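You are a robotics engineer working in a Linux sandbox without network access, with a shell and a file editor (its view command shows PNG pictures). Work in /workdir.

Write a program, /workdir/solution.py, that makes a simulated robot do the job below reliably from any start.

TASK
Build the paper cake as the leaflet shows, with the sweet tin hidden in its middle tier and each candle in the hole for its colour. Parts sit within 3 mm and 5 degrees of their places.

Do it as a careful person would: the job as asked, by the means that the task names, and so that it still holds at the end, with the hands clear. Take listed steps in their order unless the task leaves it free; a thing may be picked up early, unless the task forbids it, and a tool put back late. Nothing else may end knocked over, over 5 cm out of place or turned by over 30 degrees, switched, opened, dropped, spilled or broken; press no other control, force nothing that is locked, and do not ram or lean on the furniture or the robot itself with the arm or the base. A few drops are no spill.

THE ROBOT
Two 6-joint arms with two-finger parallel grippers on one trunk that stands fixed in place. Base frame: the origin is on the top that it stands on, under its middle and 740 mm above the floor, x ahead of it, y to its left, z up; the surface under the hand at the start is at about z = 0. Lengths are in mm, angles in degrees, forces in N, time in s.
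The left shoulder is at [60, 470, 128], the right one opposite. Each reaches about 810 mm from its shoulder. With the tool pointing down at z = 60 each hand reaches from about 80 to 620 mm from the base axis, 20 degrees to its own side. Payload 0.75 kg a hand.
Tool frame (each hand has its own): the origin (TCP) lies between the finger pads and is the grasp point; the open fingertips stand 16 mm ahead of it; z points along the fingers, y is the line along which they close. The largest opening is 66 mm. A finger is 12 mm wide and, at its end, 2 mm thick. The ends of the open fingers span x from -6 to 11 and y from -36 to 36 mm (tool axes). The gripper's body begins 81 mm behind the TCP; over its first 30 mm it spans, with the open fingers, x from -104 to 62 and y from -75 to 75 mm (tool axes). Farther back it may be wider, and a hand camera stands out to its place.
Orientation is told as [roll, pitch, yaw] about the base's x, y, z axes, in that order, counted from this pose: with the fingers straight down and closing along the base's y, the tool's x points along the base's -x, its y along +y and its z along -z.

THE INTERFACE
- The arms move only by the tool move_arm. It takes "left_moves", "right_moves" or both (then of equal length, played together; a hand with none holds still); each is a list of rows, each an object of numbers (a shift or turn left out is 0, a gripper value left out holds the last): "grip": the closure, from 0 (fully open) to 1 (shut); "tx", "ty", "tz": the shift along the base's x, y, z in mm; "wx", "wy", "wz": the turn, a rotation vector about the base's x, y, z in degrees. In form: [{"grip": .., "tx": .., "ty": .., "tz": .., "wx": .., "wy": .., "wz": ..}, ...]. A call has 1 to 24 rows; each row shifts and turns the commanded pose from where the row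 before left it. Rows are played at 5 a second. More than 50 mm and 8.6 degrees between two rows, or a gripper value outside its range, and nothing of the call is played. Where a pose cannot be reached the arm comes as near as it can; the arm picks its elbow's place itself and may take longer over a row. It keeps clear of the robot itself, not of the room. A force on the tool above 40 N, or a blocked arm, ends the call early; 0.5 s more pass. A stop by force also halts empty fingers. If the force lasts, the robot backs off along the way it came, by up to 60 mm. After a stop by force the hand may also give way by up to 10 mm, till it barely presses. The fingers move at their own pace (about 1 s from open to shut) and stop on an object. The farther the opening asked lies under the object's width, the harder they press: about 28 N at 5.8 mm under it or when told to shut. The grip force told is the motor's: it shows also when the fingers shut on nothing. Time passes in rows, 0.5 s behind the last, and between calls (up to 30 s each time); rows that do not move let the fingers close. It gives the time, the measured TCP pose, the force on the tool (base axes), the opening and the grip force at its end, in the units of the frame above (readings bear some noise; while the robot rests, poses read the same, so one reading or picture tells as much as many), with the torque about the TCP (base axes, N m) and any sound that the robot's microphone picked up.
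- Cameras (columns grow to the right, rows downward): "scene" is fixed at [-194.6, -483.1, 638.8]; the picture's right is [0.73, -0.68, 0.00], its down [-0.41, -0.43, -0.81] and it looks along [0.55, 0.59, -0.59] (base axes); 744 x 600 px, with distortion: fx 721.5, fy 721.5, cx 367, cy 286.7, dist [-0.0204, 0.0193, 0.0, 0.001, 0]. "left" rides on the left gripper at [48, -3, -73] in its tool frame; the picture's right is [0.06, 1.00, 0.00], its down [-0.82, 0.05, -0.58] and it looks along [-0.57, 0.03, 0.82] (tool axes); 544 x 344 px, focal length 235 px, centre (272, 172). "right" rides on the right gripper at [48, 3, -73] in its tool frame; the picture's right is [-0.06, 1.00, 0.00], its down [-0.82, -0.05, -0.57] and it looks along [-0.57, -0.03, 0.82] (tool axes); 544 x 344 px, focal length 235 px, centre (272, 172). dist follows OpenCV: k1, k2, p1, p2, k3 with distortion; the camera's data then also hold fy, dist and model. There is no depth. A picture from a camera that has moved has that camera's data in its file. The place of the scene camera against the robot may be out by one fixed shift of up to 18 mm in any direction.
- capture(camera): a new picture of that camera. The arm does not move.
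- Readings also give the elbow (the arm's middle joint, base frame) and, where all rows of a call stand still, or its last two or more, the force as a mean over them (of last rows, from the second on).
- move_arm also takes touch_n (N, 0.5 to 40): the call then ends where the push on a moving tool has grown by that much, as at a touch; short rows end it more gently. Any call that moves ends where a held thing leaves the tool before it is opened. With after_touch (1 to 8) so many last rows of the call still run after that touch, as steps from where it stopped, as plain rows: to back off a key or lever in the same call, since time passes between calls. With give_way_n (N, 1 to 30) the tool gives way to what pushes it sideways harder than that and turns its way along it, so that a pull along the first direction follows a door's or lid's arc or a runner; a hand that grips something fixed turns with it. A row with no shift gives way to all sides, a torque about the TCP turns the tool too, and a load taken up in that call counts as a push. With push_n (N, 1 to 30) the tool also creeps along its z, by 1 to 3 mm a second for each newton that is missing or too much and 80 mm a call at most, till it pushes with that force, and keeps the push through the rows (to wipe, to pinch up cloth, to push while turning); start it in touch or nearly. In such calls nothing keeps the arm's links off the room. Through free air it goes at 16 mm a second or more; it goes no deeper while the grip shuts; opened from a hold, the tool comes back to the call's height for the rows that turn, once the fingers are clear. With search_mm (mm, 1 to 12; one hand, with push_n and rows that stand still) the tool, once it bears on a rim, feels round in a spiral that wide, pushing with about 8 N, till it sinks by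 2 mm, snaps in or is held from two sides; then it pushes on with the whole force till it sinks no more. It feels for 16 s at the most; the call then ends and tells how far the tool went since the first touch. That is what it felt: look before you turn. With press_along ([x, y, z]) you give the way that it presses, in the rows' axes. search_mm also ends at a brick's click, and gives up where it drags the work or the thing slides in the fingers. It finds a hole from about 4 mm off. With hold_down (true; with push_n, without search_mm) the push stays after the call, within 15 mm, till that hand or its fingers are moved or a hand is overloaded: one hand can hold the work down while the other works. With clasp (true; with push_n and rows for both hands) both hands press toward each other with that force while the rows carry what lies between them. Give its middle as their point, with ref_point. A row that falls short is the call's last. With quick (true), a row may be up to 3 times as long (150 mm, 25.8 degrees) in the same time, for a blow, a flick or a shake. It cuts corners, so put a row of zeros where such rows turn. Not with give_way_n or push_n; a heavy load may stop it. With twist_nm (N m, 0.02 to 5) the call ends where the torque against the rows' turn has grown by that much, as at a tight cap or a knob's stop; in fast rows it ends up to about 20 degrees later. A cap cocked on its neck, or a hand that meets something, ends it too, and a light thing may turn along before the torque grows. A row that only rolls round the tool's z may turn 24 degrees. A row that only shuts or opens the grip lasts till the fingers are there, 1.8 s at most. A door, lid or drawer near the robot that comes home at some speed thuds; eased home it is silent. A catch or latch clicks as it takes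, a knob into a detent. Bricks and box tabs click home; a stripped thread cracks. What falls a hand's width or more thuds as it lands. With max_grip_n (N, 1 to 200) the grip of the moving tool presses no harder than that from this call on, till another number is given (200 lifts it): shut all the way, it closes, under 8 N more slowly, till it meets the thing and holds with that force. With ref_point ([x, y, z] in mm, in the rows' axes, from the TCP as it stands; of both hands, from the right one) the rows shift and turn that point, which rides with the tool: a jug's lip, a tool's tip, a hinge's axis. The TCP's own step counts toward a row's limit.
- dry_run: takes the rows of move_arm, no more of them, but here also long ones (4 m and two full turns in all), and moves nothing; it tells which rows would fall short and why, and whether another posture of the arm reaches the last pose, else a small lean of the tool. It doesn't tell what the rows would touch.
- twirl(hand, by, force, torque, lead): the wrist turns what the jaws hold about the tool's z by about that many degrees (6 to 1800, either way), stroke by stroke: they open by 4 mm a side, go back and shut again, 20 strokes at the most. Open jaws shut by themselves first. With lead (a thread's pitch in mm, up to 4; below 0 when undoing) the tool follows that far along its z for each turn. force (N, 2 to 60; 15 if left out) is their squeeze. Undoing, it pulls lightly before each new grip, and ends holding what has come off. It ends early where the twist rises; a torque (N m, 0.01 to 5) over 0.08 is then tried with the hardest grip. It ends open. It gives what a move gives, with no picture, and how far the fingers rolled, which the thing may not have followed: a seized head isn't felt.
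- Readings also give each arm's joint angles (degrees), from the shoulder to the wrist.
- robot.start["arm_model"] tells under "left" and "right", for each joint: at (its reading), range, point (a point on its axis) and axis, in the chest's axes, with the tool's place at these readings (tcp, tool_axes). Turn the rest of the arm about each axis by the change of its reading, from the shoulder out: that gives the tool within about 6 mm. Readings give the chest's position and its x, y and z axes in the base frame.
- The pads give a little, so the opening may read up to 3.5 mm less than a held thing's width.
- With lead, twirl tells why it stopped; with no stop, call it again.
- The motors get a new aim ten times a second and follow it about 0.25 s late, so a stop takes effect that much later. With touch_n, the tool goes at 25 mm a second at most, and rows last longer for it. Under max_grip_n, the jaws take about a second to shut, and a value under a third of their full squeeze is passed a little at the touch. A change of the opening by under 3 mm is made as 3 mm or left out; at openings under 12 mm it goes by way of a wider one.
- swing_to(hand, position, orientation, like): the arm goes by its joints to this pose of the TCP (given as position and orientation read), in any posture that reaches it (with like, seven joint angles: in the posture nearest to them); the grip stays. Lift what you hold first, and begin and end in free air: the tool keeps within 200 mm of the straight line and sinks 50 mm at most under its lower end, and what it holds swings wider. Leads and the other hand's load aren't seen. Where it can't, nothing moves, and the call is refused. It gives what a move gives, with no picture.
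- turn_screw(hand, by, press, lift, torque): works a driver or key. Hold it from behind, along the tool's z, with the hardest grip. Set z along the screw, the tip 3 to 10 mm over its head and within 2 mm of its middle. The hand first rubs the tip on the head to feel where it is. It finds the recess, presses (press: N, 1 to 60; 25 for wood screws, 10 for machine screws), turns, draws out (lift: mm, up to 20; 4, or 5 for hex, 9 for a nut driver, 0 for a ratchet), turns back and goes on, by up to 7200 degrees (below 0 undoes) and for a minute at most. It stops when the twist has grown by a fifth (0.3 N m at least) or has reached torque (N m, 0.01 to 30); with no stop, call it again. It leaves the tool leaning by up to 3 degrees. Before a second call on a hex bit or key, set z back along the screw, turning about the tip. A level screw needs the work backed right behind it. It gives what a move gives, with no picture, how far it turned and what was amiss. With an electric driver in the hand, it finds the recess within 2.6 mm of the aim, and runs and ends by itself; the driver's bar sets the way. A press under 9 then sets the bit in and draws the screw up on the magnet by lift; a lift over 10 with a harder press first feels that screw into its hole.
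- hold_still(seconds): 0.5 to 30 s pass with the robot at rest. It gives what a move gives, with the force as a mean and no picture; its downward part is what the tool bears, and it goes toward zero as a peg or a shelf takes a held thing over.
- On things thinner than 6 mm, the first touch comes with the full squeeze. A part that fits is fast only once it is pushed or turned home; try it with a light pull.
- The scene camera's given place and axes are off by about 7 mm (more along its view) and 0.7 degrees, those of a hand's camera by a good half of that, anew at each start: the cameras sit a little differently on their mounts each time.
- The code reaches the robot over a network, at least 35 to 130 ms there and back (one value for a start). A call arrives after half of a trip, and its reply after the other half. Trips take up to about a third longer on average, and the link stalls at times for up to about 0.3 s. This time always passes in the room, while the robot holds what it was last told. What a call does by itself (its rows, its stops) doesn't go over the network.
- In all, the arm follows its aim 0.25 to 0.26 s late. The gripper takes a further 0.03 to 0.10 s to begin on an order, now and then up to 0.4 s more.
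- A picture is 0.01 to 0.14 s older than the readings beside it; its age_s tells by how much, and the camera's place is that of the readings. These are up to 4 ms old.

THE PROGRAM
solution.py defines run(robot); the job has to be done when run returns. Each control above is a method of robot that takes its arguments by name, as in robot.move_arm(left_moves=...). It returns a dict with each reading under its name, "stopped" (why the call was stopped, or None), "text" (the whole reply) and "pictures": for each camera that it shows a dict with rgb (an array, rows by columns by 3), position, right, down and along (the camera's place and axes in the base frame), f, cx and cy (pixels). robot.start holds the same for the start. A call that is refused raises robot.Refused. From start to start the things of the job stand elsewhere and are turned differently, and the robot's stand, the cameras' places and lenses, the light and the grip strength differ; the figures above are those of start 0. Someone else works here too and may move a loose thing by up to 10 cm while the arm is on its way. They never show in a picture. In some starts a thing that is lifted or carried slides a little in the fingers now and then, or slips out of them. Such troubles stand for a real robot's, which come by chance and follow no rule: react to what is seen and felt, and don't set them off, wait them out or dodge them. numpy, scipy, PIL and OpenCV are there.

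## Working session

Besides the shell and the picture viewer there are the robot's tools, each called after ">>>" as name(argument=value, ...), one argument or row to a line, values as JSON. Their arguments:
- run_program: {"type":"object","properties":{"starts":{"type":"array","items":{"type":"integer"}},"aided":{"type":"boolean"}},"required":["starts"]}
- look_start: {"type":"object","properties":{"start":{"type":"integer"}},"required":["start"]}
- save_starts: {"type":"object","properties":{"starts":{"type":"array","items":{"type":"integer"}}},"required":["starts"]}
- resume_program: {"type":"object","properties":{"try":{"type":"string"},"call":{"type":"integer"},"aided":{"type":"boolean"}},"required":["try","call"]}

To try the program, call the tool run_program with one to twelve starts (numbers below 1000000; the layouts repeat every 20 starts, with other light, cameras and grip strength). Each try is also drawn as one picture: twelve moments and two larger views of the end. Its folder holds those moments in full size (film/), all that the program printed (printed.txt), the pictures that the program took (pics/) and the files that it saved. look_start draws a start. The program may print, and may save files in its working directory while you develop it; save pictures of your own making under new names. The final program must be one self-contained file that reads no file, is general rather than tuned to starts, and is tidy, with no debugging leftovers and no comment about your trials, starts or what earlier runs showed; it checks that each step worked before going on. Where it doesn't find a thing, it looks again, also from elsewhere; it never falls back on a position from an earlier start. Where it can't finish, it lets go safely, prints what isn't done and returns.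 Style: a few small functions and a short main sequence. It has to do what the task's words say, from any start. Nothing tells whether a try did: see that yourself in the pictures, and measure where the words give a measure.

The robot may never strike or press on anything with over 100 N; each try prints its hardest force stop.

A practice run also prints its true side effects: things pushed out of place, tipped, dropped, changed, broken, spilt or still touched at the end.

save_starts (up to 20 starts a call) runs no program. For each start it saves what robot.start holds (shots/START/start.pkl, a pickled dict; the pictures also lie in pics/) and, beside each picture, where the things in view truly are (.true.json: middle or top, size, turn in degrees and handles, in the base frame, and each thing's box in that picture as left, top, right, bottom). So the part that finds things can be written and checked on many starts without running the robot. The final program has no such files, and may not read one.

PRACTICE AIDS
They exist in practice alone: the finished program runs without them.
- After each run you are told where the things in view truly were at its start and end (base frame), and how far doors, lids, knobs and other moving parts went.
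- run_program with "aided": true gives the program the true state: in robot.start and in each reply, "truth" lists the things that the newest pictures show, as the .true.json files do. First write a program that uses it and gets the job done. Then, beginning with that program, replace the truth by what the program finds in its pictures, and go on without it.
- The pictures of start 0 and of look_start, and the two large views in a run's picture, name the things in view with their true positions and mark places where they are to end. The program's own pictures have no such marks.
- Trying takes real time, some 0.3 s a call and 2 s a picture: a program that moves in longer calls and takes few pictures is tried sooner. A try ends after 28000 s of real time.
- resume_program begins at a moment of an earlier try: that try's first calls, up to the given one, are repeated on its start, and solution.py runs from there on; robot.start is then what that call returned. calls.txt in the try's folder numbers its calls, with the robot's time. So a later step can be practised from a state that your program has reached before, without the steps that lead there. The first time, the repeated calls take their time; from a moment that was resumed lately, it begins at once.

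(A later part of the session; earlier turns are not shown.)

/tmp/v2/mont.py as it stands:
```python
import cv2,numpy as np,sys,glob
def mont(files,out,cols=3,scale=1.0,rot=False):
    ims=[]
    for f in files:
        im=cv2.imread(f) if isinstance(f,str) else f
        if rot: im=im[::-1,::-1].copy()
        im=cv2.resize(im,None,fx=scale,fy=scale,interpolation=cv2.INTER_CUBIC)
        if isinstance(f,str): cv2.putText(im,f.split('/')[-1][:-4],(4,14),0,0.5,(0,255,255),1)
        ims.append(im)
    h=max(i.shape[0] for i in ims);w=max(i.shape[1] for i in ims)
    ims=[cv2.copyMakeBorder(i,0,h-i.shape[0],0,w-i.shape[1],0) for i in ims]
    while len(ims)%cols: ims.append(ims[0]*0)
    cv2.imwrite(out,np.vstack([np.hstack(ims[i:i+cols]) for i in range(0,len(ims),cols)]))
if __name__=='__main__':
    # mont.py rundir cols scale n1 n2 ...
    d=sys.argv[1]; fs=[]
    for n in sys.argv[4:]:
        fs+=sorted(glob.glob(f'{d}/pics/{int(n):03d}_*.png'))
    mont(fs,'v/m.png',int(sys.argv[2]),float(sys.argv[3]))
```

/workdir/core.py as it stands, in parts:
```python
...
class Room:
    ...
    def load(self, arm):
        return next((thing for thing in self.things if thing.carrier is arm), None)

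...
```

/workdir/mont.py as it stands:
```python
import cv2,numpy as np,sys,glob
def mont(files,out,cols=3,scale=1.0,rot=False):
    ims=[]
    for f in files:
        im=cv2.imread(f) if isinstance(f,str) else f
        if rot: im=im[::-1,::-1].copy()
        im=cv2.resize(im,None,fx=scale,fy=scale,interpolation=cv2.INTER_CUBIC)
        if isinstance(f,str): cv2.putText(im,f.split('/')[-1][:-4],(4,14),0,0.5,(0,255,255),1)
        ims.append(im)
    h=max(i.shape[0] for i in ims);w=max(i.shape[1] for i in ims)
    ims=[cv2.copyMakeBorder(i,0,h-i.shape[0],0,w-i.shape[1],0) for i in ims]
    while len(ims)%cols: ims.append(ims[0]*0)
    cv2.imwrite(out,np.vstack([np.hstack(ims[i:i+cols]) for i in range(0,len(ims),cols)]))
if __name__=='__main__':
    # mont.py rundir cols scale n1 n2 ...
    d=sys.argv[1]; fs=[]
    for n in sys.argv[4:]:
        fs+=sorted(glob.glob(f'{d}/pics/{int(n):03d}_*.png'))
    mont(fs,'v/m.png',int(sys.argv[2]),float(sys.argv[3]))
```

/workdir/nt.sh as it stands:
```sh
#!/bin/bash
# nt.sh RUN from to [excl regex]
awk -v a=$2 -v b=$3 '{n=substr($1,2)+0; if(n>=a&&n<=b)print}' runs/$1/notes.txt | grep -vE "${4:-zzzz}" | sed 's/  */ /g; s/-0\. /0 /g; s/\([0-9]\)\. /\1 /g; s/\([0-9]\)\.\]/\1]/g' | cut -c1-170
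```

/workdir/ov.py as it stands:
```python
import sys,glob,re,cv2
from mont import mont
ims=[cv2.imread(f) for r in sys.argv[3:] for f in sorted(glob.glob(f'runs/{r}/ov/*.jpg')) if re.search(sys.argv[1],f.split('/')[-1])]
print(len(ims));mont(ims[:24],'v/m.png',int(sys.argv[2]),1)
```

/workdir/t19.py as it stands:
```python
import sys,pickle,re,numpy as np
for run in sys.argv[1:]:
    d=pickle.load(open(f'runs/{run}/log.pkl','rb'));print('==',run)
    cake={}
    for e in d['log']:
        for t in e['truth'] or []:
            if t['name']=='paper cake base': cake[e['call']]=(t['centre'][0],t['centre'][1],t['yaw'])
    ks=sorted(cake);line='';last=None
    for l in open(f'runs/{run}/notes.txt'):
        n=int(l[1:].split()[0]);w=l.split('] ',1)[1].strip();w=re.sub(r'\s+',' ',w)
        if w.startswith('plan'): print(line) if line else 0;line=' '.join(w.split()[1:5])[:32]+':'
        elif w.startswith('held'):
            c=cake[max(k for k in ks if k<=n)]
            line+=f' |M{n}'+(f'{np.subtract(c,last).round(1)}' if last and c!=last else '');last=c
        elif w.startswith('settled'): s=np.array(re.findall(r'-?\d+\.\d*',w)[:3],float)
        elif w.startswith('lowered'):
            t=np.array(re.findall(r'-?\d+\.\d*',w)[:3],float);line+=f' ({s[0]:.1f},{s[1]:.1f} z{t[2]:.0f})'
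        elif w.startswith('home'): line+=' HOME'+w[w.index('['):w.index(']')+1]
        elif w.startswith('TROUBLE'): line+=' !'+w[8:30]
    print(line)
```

```bash
cd /workdir && X="miss|lower|down|settled|cake|in place|confirm"; ./nt.sh 028_start22 700 1700 "$X" | sed 's/ #[0-9]*:.*//' | awk '/DROP purple/{p=1} /DROP pink/{p=0} p' | cut -c1-110 | head -50
```

```text
[872 #170] DROP purple candle [397.4 -206.3 210.1]
[875 #170] TROUBLE dropped on purpose
[887 #173] examine purple candle c0.19 s0.38 t36.9 mid[ 427.7 -230.3 28.1] moved[ 30.7 -23 -182.1]
[887 #173] plan purple candle right lean-31 z45 to[379 -18 45] t0 [ 2.5 1 -9999 0.2 0.2 0.1]
[898 #174] gripped purple candle 0.0 [0.5 -0.2 -0.1 -1.3 -1 1.3] 
[909 #177] examine purple candle c0.58 s0.64 t90.8 mid[ 430.1 -242.6 13.6] moved[ 2.4 -12.4 -14.5]
[909 #177] plan purple candle right lean95 z6 to[239 61 5] t90 [12.7 18 31 1 0.5 0.9]
[920 #178] gripped purple candle 10.8 [-0.4 0 -0.2 0.5 1.4 0.4] 
[930 #181] held purple candle s0.36 n58 d[ 0 -0.1 0 -0.7 -0.2 -0.5] tip[-0.66 0.23 0.51]
[940 #181] home purple candle [-0.7 0.9 0.7] 89.8 attempt 0
[952 #184] examine purple candle c0.65 s0.69 t89.7 mid[200.4 59.5 6.5] moved[ 0.1 -2.4 0.2]
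[952 #184] plan purple candle left lean106 z24 to[207 7 5] t90 [10.1 30 1 1.6 1.5 0.7]
[964 #185] gripped purple candle 10.8 [0.5 -0.1 0 0.2 -0.6 2.6] 
[976 #188] held purple candle s0.52 n95 d[ 0.2 1 0.7 -0.1 0.2 0.9] tip[ 0.48 -0.14 -0.44]
[982 #188] home purple candle [0.9 -1.4 -1 ] 89.5 attempt 0
[994 #191] examine purple candle c0.71 s0.73 t90.1 mid[204.8 -31.6 6 ] moved[-3.9 0.6 1.2]
[994 #191] plan purple candle right lean70 z30 to[379 -18 46] t0 [ 7.4 1 -9999 3.7 1 0.6]
[1003 #192] gripped purple candle 10.8 [0 0.3 0 0.7 -0.2 1.6] 
[1015 #195] held purple candle s0.47 n83 d[-0.3 0.5 0.7 -0.6 0.2 -0.7] tip[-0.37 -0.82 0.66]
[1050 #198] held purple candle s0.58 n95 d[ 0.2 -0.4 -0.5 0.7 0.3 0.1] tip[ 0.02 0.07 -0.65]
[1086 #201] held purple candle s0.54 n89 d[-0.2 0.2 0.5 -0.9 -0.3 -0.2] tip[ 0.02 -0.05 0.86]
[1117 #204] held purple candle s0.57 n99 d[ 0 0.1 -0.1 0 0.1 -0.3] tip[ 0.03 -0.35 0.06]
[1151 #207] held purple candle s0.47 n80 d[-0.1 0.3 0.2 0.3 -0.2 0.3] tip[ 0.11 0.09 -0.42]
[1177 #207] TROUBLE the purple candle does not go in
[1195 #210] examine purple candle c-0.50 s0.00 t2.9 mid[ 201.9 -199.2 58.1] moved[0 0 0]
[1205 #214] TROUBLE the purple candle had moved
[1212 #217] examine purple candle c0.74 s0.77 t90.9 mid[ 162.9 -281.9 5.7] moved[ 0 0.4 -0.3]
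[1212 #217] plan purple candle right lean-46 z19 to[143 52 0] t0 [ 7.7 20 1 2.2 0.5 0.5]
[1222 #218] TROUBLE the right arm stopped: stopped in row 3 (right hand): the force on the tool passed its lim
[1231 #221] examine purple candle c0.79 s0.72 t91.5 mid[ 162.6 -282 5.2] moved[-0.3 -0.1 -0.5]
[1231 #221] plan purple candle right lean71 z46 to[379 -18 45] t0 [ 7.6 1 -9999 4.3 0.5 0.7]
[1243 #222] gripped purple candle 10.8 [0.3 -0.1 0.2 -0.3 -0.2 1 ] 
[1252 #225] held purple candle s0.64 n114 d[ 0.1 -0.7 -0.4 0.7 0.8 -0.8] tip[-0.25 -0.62 -0.21]
[1295 #228] held purple candle s0.57 n102 d[0 0.1 0.1 -0.1 0.2 -0.3] tip[-0.09 -0.37 0.2 ]
[1341 #231] held purple candle s0.61 n106 d[-0.2 1 0.5 -0.1 -0.3 -0.3] tip[ 0.37 -0.99 0.01]
[1379 #234] held purple candle s0.64 n83 d[0 0.6 0.1 -0.2 -0.4 0.1] tip[ 0.41 -0.15 0.09]
[1421 #237] held purple candle s0.54 n90 d[ 0 -0.5 -0.1 0.1 0.3 -0.5] tip[-0.11 -0.17 0.19]
[1455 #237] TROUBLE the purple candle does not go in
[1471 #240] examine purple candle c0.71 s0.80 t89.4 mid[ 171.3 -152 5.8] moved[-19.6 41.7 -41.2]
[1471 #240] plan purple candle right lean-62 z65 to[379 -19 45] t0 [ 7.5 1 -9999 3.1 0.4 2 ]
[1491 #244] examine purple candle c0.71 s0.79 t89.3 mid[ 171.5 -151.9 5.9] moved[0.2 0.1 0.1]
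[1491 #244] plan purple candle right lean68 z64 to[379 -19 45] t0 [ 6.6 1 -9999 2.1 0.5 2 ]
[1500 #245] gripped purple candle 10.8 [-0.3 -0.1 0.2 0.5 2.8 1.1] 
[1510 #248] held purple candle s0.46 n81 d[-0.1 2.7 0.1 -0.8 0.3 -0.6] tip[ 1.3 -3.15 0.5 ]
[1519 #248] home purple candle [0.8 0.5 0.6] 0.7 attempt 0
[1531 #251] examine purple candle c0.66 s0.69 t0.3 mid[378.1 -19 83 ] moved[-0.7 0.3 -0.7]
[1539 #254] examine pink candle c0.53 s0.75 t0.8 mid[ 369 -201.6 45.8] moved[0 0.2 0 ]
[1539 #254] plan pink candle right lean-25 z38 to[337 1 45] t0 [ 2.5 1 -9999 0.2 0.2 0.1]
[1550 #255] gripped pink candle 10.8 [0.5 0.1 0.1 0.6 -0.9 -0.7] 
```

```bash
cd /workdir && X="miss|lower|down|settled|cake|in place|confirm"; ./nt.sh 028_start25 880 1500 "$X" | sed 's/ #[0-9]*:.*//' | cut -c1-110 | head -40;  ./nt.sh 028_start22 1015 1050 "zz" | cut -c1-70 | head -24; ./nt.sh 028_start22 1212 1222 zz | cut -c1-90; python3 - <<'E'
import pickle,numpy as np
d=pickle.load(open('runs/028_start22/log.pkl','rb'))
for k in range(1214,1224):
    n,a,o=d['raw'][k]
    if 'right_position' in o: print(k,o['right_position'],o['right_joint angles'],o['right_contact_force'],len(a.get('right_moves',[])))
E
```

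```text
[880 #174] DROP purple candle [387.3 -169.8 103.4]
[883 #174] TROUBLE dropped on purpose
[895 #177] examine purple candle c0.69 s0.69 t87.7 mid[ 368.8 -182.8 26.4] moved[-18.5 -12.5 -77.5]
[895 #177] plan purple candle right lean-53 z38 to[334 -87 45] t0 [ 2.9 1 -9999 0.3 0.4 0.2]
[905 #178] gripped purple candle 8.8 [0 0.2 0.3 -0.7 0.3 -1.6] 
[917 #181] held purple candle s0.47 n69 d[-0.3 -0.7 -0.4 -0.9 -0.2 -2.4] tip[ 1.03 -2.77 0.72]
[956 #184] held purple candle s0.44 n66 d[-0.5 -0.2 -0.6 -0.3 0.1 0.5] tip[ 0.51 0.29 -0.51]
[996 #187] held purple candle s0.45 n68 d[-0.2 -1.7 -0.3 -0.2 0.2 0.5] tip[ 0.66 -0.69 -0.45]
[1034 #190] held purple candle s0.46 n67 d[-0.2 -0.2 -0.2 -0.2 -0.3 -0.6] tip[ 0.1 -0.75 0.23]
[1067 #193] held purple candle s0.42 n63 d[-0.1 -0.9 -0.2 0.1 -0.3 0.2] tip[-0.01 -0.45 0.03]
[1100 #193] TROUBLE the purple candle does not go in
[1106 #193] plan purple candle right lean-57 z38 to[329 -83 45] t0 [ 3.6 1 -9999 0 1.6 0 ]
[1115 #196] held purple candle s0.44 n63 d[0 -0.1 0 0.2 0.1 -0.5] tip[ 0.19 -0.37 0.4 ]
[1154 #199] held purple candle s0.52 n81 d[ 0.2 -1.8 0.3 0.3 0.6 0.3] tip[ 0.59 -0.64 0.12]
[1189 #202] held purple candle s0.46 n69 d[ 0.3 -1.3 0.4 0.1 -0.3 -0.6] tip[-0.22 -1.43 0.45]
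[1228 #205] held purple candle s0.49 n73 d[-0.2 0.1 -0.4 -0.3 0.1 0.2] tip[ 0.33 0.17 -0.36]
[1260 #208] held purple candle s0.52 n82 d[-0.2 -1.1 -0.3 -0.4 -0.2 0.1] tip[ 0.22 -0.85 -0.34]
[1291 #208] TROUBLE the purple candle does not go in
[1297 #208] plan purple candle right lean-61 z38 to[322 -78 45] t0 [ 7 1 -9999 0 5 0]
[1306 #211] held purple candle s0.50 n78 d[ 0.4 -0.8 0.6 0.3 0.1 -0.5] tip[-0.09 -0.88 0.54]
[1341 #214] held purple candle s0.51 n81 d[ 0.1 -1.1 0.1 -0.1 -0.4 0 ] tip[-0.29 -0.82 -0.03]
[1376 #217] held purple candle s0.45 n66 d[ 0.1 -1.9 0.2 -0.1 -0.1 0.5] tip[-0.08 -0.86 -0.21]
[1414 #220] held purple candle s0.52 n85 d[ 0.1 -0.8 0.3 0.4 0.7 -0.1] tip[ 0.56 -0.29 0.4 ]
[1453 #223] held purple candle s0.50 n71 d[-0.3 -2.9 -0.5 -0.4 -0.3 0 ] tip[ 0.58 -1.93 -0.3 ]
[1455 #223] TROUBLE no way to bring the purple candle to its place
[1456 #223] TROUBLE no way to bring the purple candle to its place
[1461 #223] TROUBLE no way to bring the purple candle to its place
[1463 #223] TROUBLE no way to bring the purple candle to its place
[1464 #223] TROUBLE no way to bring the purple candle to its place
[1469 #223] TROUBLE Not done, as no purple candle could be put in its place. Still to be placed: purple candle
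[1471 #223] cpu 107.1
[1471 #223] VERDICT drum:0.2/0 lid:1.7/0 top:1.7/0 star:1.4/0/y32 red:0.3/0 orange:0.9/0 yellow:0.7/0 green:0.
[1015 #195] cake cake base s0.51 n522 d[ 0 0 0.2 -0.3 -0.6 0 ] tip[-0.
[1015 #195] held purple candle s0.47 n83 d[-0.3 0.5 0.7 -0.6 0.2 -0.7]
[1017 #195] miss [0.2 -0.1 1.2]
[1017 #195] settled [0 -0.4 24.7] 0.2
[1018 #195] lower 8.7 1.4 [0.8 0 -7.3]
[1019 #195] lower 1.5 1.4 [-0.1 0.1 -1.5]
[1020 #195] lower 3.7 2.3 [0.1 -0.1 -1.4]
[1021 #195] lower 2.3 4.6 [0 0.1 0 ]
[1021 #195] lowered [0.8 -0.3 14.5] 0.5
[1024 #195] miss [3.6 2.9 17.2]
[1025 #195] miss [0.2 -0.1 -0.6]
[1025 #195] settled [0.3 -0.3 23 ] 1.8
[1026 #195] lower 7.0 0.1 [-0.2 -0.2 -7 ]
[1027 #195] lower 3.9 1.3 [0.4 0.5 -2.5]
[1028 #195] lower 1.5 2.7 [0 0.3 -0.2]
[1028 #195] lowered [0.4 0.3 13.4] 1.9
[1031 #195] miss [4.7 2.6 18.5]
[1032 #195] miss [0.4 -0.5 0 ]
[1033 #195] miss [-0.4 0.1 0.1]
[1034 #195] miss [-0.8 0 0.3]
[1035 #195] miss [0 -0.6 0.2]
[1036 #195] miss [-0.3 0.1 -0.2]
[1037 #195] miss [0.6 0.6 0.7]
[1037 #195] settled [0 0.5 24.4] 2.2
[1212 #217] examine purple candle c0.74 s0.77 t90.9 mid[ 162.9 -281.9 5.7] moved[ 0 0.4 -0
[1212 #217] in place? purple candle [313.4 -134 -76.3] 90.8 0.0
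[1212 #217] plan purple candle right lean-46 z19 to[143 52 0] t0 [ 7.7 20 1 2.2 0.5 0.5]
[1216 #218] confirm purple candle s0.76 n25 d[-1.2 -0.8 0.2 1.5 -2.7 2.8] tip[ 1.41 -2.76 
[1217 #218] down [-0.6 -0.5 -0.9]
[1218 #218] down [0.2 0.6 0.6]
[1219 #218] down [0.3 -0.8 -0.2]
[1220 #218] down [1.1 0 2.7]
[1221 #218] down [1.6 0.2 4.5]
[1222 #218] TROUBLE the right arm stopped: stopped in row 3 (right hand): the force on the
1214 [285.1, -351.7, 194.7] [19.2, -15.5, 0.0, 113.8, 10.9, 88.3, -38.4] [0.8, -0.2, 2.6] 22
1215 [149.2, -270.2, 55.8] [27.5, -7.2, 0.0, 149.0, 49.6, 63.4, -128.9] [2.1, -0.2, 3.2] 21
1217 [148.3, -270.0, 41.5] [27.9, -3.5, 0.0, 149.3, 50.6, 61.4, -132.8] [1.6, -1.0, 2.8] 5
1218 [148.9, -268.7, 31.2] [28.1, -0.9, 0.0, 149.5, 52.0, 59.6, -135.5] [2.2, 0.3, 3.4] 5
1219 [148.8, -269.9, 20.6] [27.6, 1.5, 0.0, 150.5, 54.0, 57.6, -138.7] [1.5, 1.6, 2.8] 4
1220 [149.5, -269.0, 17.6] [27.6, 2.3, 0.0, 150.5, 54.6, 57.0, -140.1] [-1.6, -11.4, 16.1] 3
1221 [150.0, -268.8, 17.4] [27.2, 2.9, 0.0, 150.2, 54.7, 57.5, -140.8] [-3.0, -18.3, 33.1] 3
1222 [149.4, -269.1, 17.7] [27.0, 3.0, 0.0, 150.4, 54.9, 57.7, -141.0] [-0.2, -1.7, 3.4] 3
1223 [150.2, -269.5, 46.9] [27.0, -4.3, 0.0, 149.1, 50.9, 62.5, -133.4] [-1.2, -0.4, -5.8] 10
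```

```bash
cd /workdir && python3 ov.py '^(1015|1050|1252)' 9 028_start22; cp v/m.png v/a.png; python3 ov.py '^(0917|0996|1154)' 9 028_start25; python3 -c "
import cv2,numpy as np
cv2.imwrite('v/m.png',np.vstack([cv2.imread('v/a.png'),cv2.imread('v/m.png')]))"; python3 t19.py 028_start22 028_start25 | grep -i "^purple" | cut -c1-420
```

```text
9
9
purple candle right lean-22: !dropped on purpose
purple candle right lean-31: !the fingers missed the
purple candle right lean95: |M930 (-0.7,0.1 z1) HOME[-0.7 0.9 0.7]
purple candle left lean106: |M976 (-0.0,0.5 z-1) HOME[0.9 -1.4 -1. ]
purple candle right lean70: |M1015 (0.0,-0.4 z14) (0.3,-0.3 z13) (-0.0,0.5 z14) |M1050[1. 0. 0.] (0.0,-1.1 z13) (-0.1,0.2 z13) (-0.7,-0.6 z13) |M1086 (0.4,-0.7 z14) (-0.8,0.4 z15) (-0.3,-1.1 z15) |M1117[0. 1. 0.] (0.6,0.1 z15) (-1.0,-0.4 z14) (0.5,-1.3 z15) |M1151[-1. -1.  0.] (-0.3,0.9 z14) (-1.2,-1.2 z15) (0.8,-0.3 z14) !the purple candle does !the purple candle had 
purple candle right lean-46: !the right arm stopped:
purple candle right lean71: |M1252 (-0.7,0.1 z14) (-0.1,-0.2 z14) (-0.3,0.7 z14) |M1295 (0.2,-1.8 z14) (-0.0,0.3 z13) (-1.1,-0.7 z14) |M1341 (0.4,-0.7 z14) (-0.7,0.6 z14) (-1.2,-1.1 z13) |M1379 (0.7,-0.1 z14) (-1.4,0.1 z15) (0.9,-0.7 z14) |M1421 (0.4,1.2 z14) (-1.4,-1.5 z14) (1.1,-0.4 z14) !the purple candle does
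purple candle right lean-62: !the fingers cannot get
purple candle right lean68: |M1510 (-0.3,-0.6 z1) HOME[0.8 0.5 0.6]
purple candle right lean-29: !dropped on purpose
purple candle right lean-53: |M917 (-0.5,-0.7 z14) (-0.0,-0.4 z15) (-1.0,0.3 z24) |M956[-1.  2.  0.] (0.2,-0.8 z14) (-0.1,0.1 z14) (-1.0,-0.7 z14) |M996[-1.  0. -1.] (0.5,-0.4 z13) (-1.2,0.7 z23) (-1.1,-1.4 z14) |M1034[-1.  1.  0.] (0.6,0.2 z13) (-1.4,-0.1 z22) (0.4,-1.2 z14) |M1067[0. 1. 0.] (-0.8,0.9 z13) (-1.4,-1.3 z22) (1.0,-0.4 z14) !the purple candle does
purple candle right lean-57: |M1115[-1.  0.  0.] (0.1,0.2 z14) (0.3,-0.3 z14) (-0.7,-0.0 z14) |M1154[-1.  1. -1.] (-0.2,-0.5 z14) (0.1,0.4 z22) (-1.1,-0.7 z14) |M1189[-1.  2. -1.] (0.4,-0.6 z22) (-2.1,1.4 z15) (-0.5,-1.5 z15) |M1228[-1.  2.  0.] (0.7,0.3 z22) (-1.2,0.5 z24) (0.4,-1.4 z14) |M1260[-1.  1.  0.] (0.2,1.2 z14) (-0.9,-1.2 z14) (0.5,-0.9 z14) !the purple candle does
purple candle right lean-61: |M1306[-1.  1. -1.] (-0.0,-0.5 z22) (-0.9,-0.8 z14) (-0.6,-0.3 z14) |M1341[-1.  1.  0.] (0.2,-0.7 z14) (-0.0,0.6 z22) (-0.6,-0.7 z14) |M1376[-1.  1. -1.] (1.3,-1.0 z14) (-0.5,0.5 z13) (-0.5,-1.3 z14) |M1414[0. 2. 0.] (0.7,0.1 z14) (-1.9,-0.1 z14) (0.4,-1.0 z14) |M1453[-1.  1.  0.] !the hand has no room t !no way to bring the pu !no way to bring the pu !no way to bring the pu !no way to br
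```

View /workdir/v/m.png

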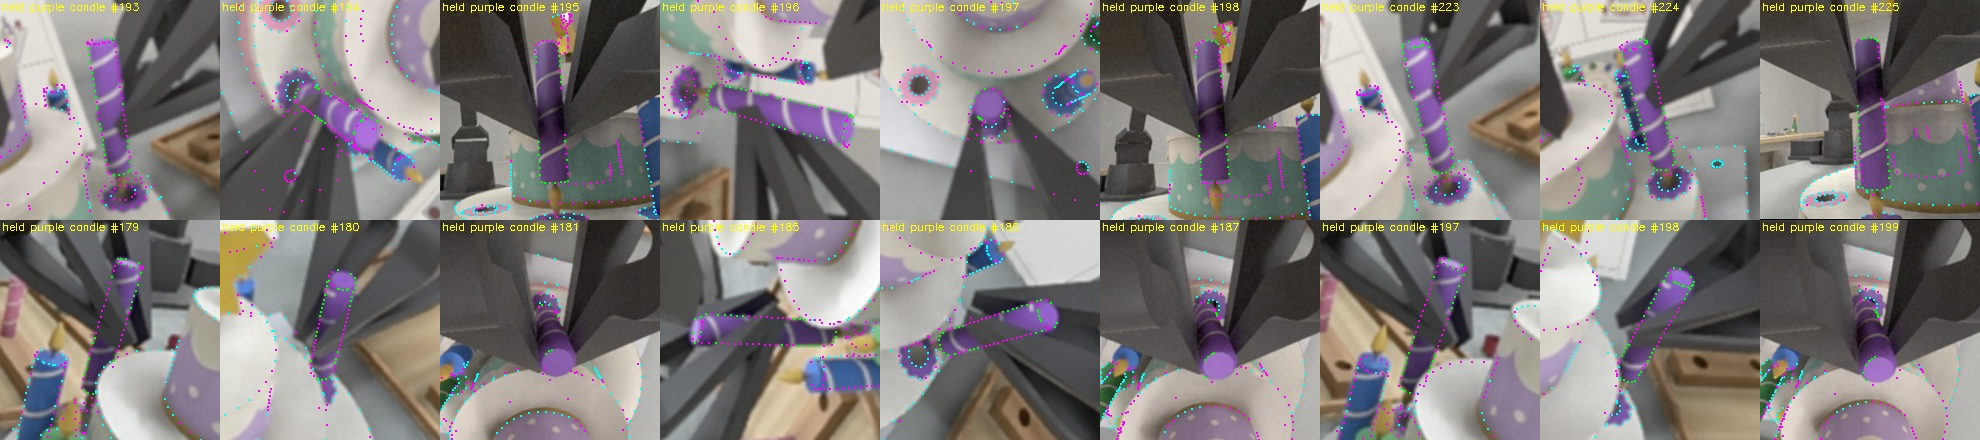

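```bash
cd /workdir && cat mode.json && cat solution.py && cat build.sh && wc -l src/*.py
```

```text
{"drop": {"20": {"top tier": [0.5], "red candle": [0], "green candle": [0.5], "rose": [0, null, 0.6]}, "21": {"sweet tin": [0.4], "drum": [0.7], "orange candle": [0.3], "blue candle": [1], "rose": [null, 1]}, "22": {"lid": [0.7], "yellow candle": [0], "purple candle": [0.8], "pink candle": [0.15], "rose": [0.3, null, 0.8]}, "24": {"top tier": [0.8], "red candle": [0.9], "blue candle": [0.4], "pink candle": [0.6], "rose": [null, null, 0]}, "25": {"drum": [0.3], "orange candle": [0], "green candle": [0], "purple candle": [0.2], "rose": [0.9]}, "26": {"star": [0], "yellow candle": [0.7], "rose": [0.5]}}}import sys; sys.path.insert(0,"/workdir")
from dev import run
#!/bin/bash
cd /workdir; cat src/[a-y]_*.py > core.py
  120 src/a_geom.py
  221 src/b_parts.py
  241 src/c_vision.py
  193 src/d_arm.py
  132 src/e_room.py
   96 src/f_calib.py
   85 src/g_survey.py
  118 src/h_plan.py
  194 src/i_handle.py
   70 src/y_main.py
 1470 total
```

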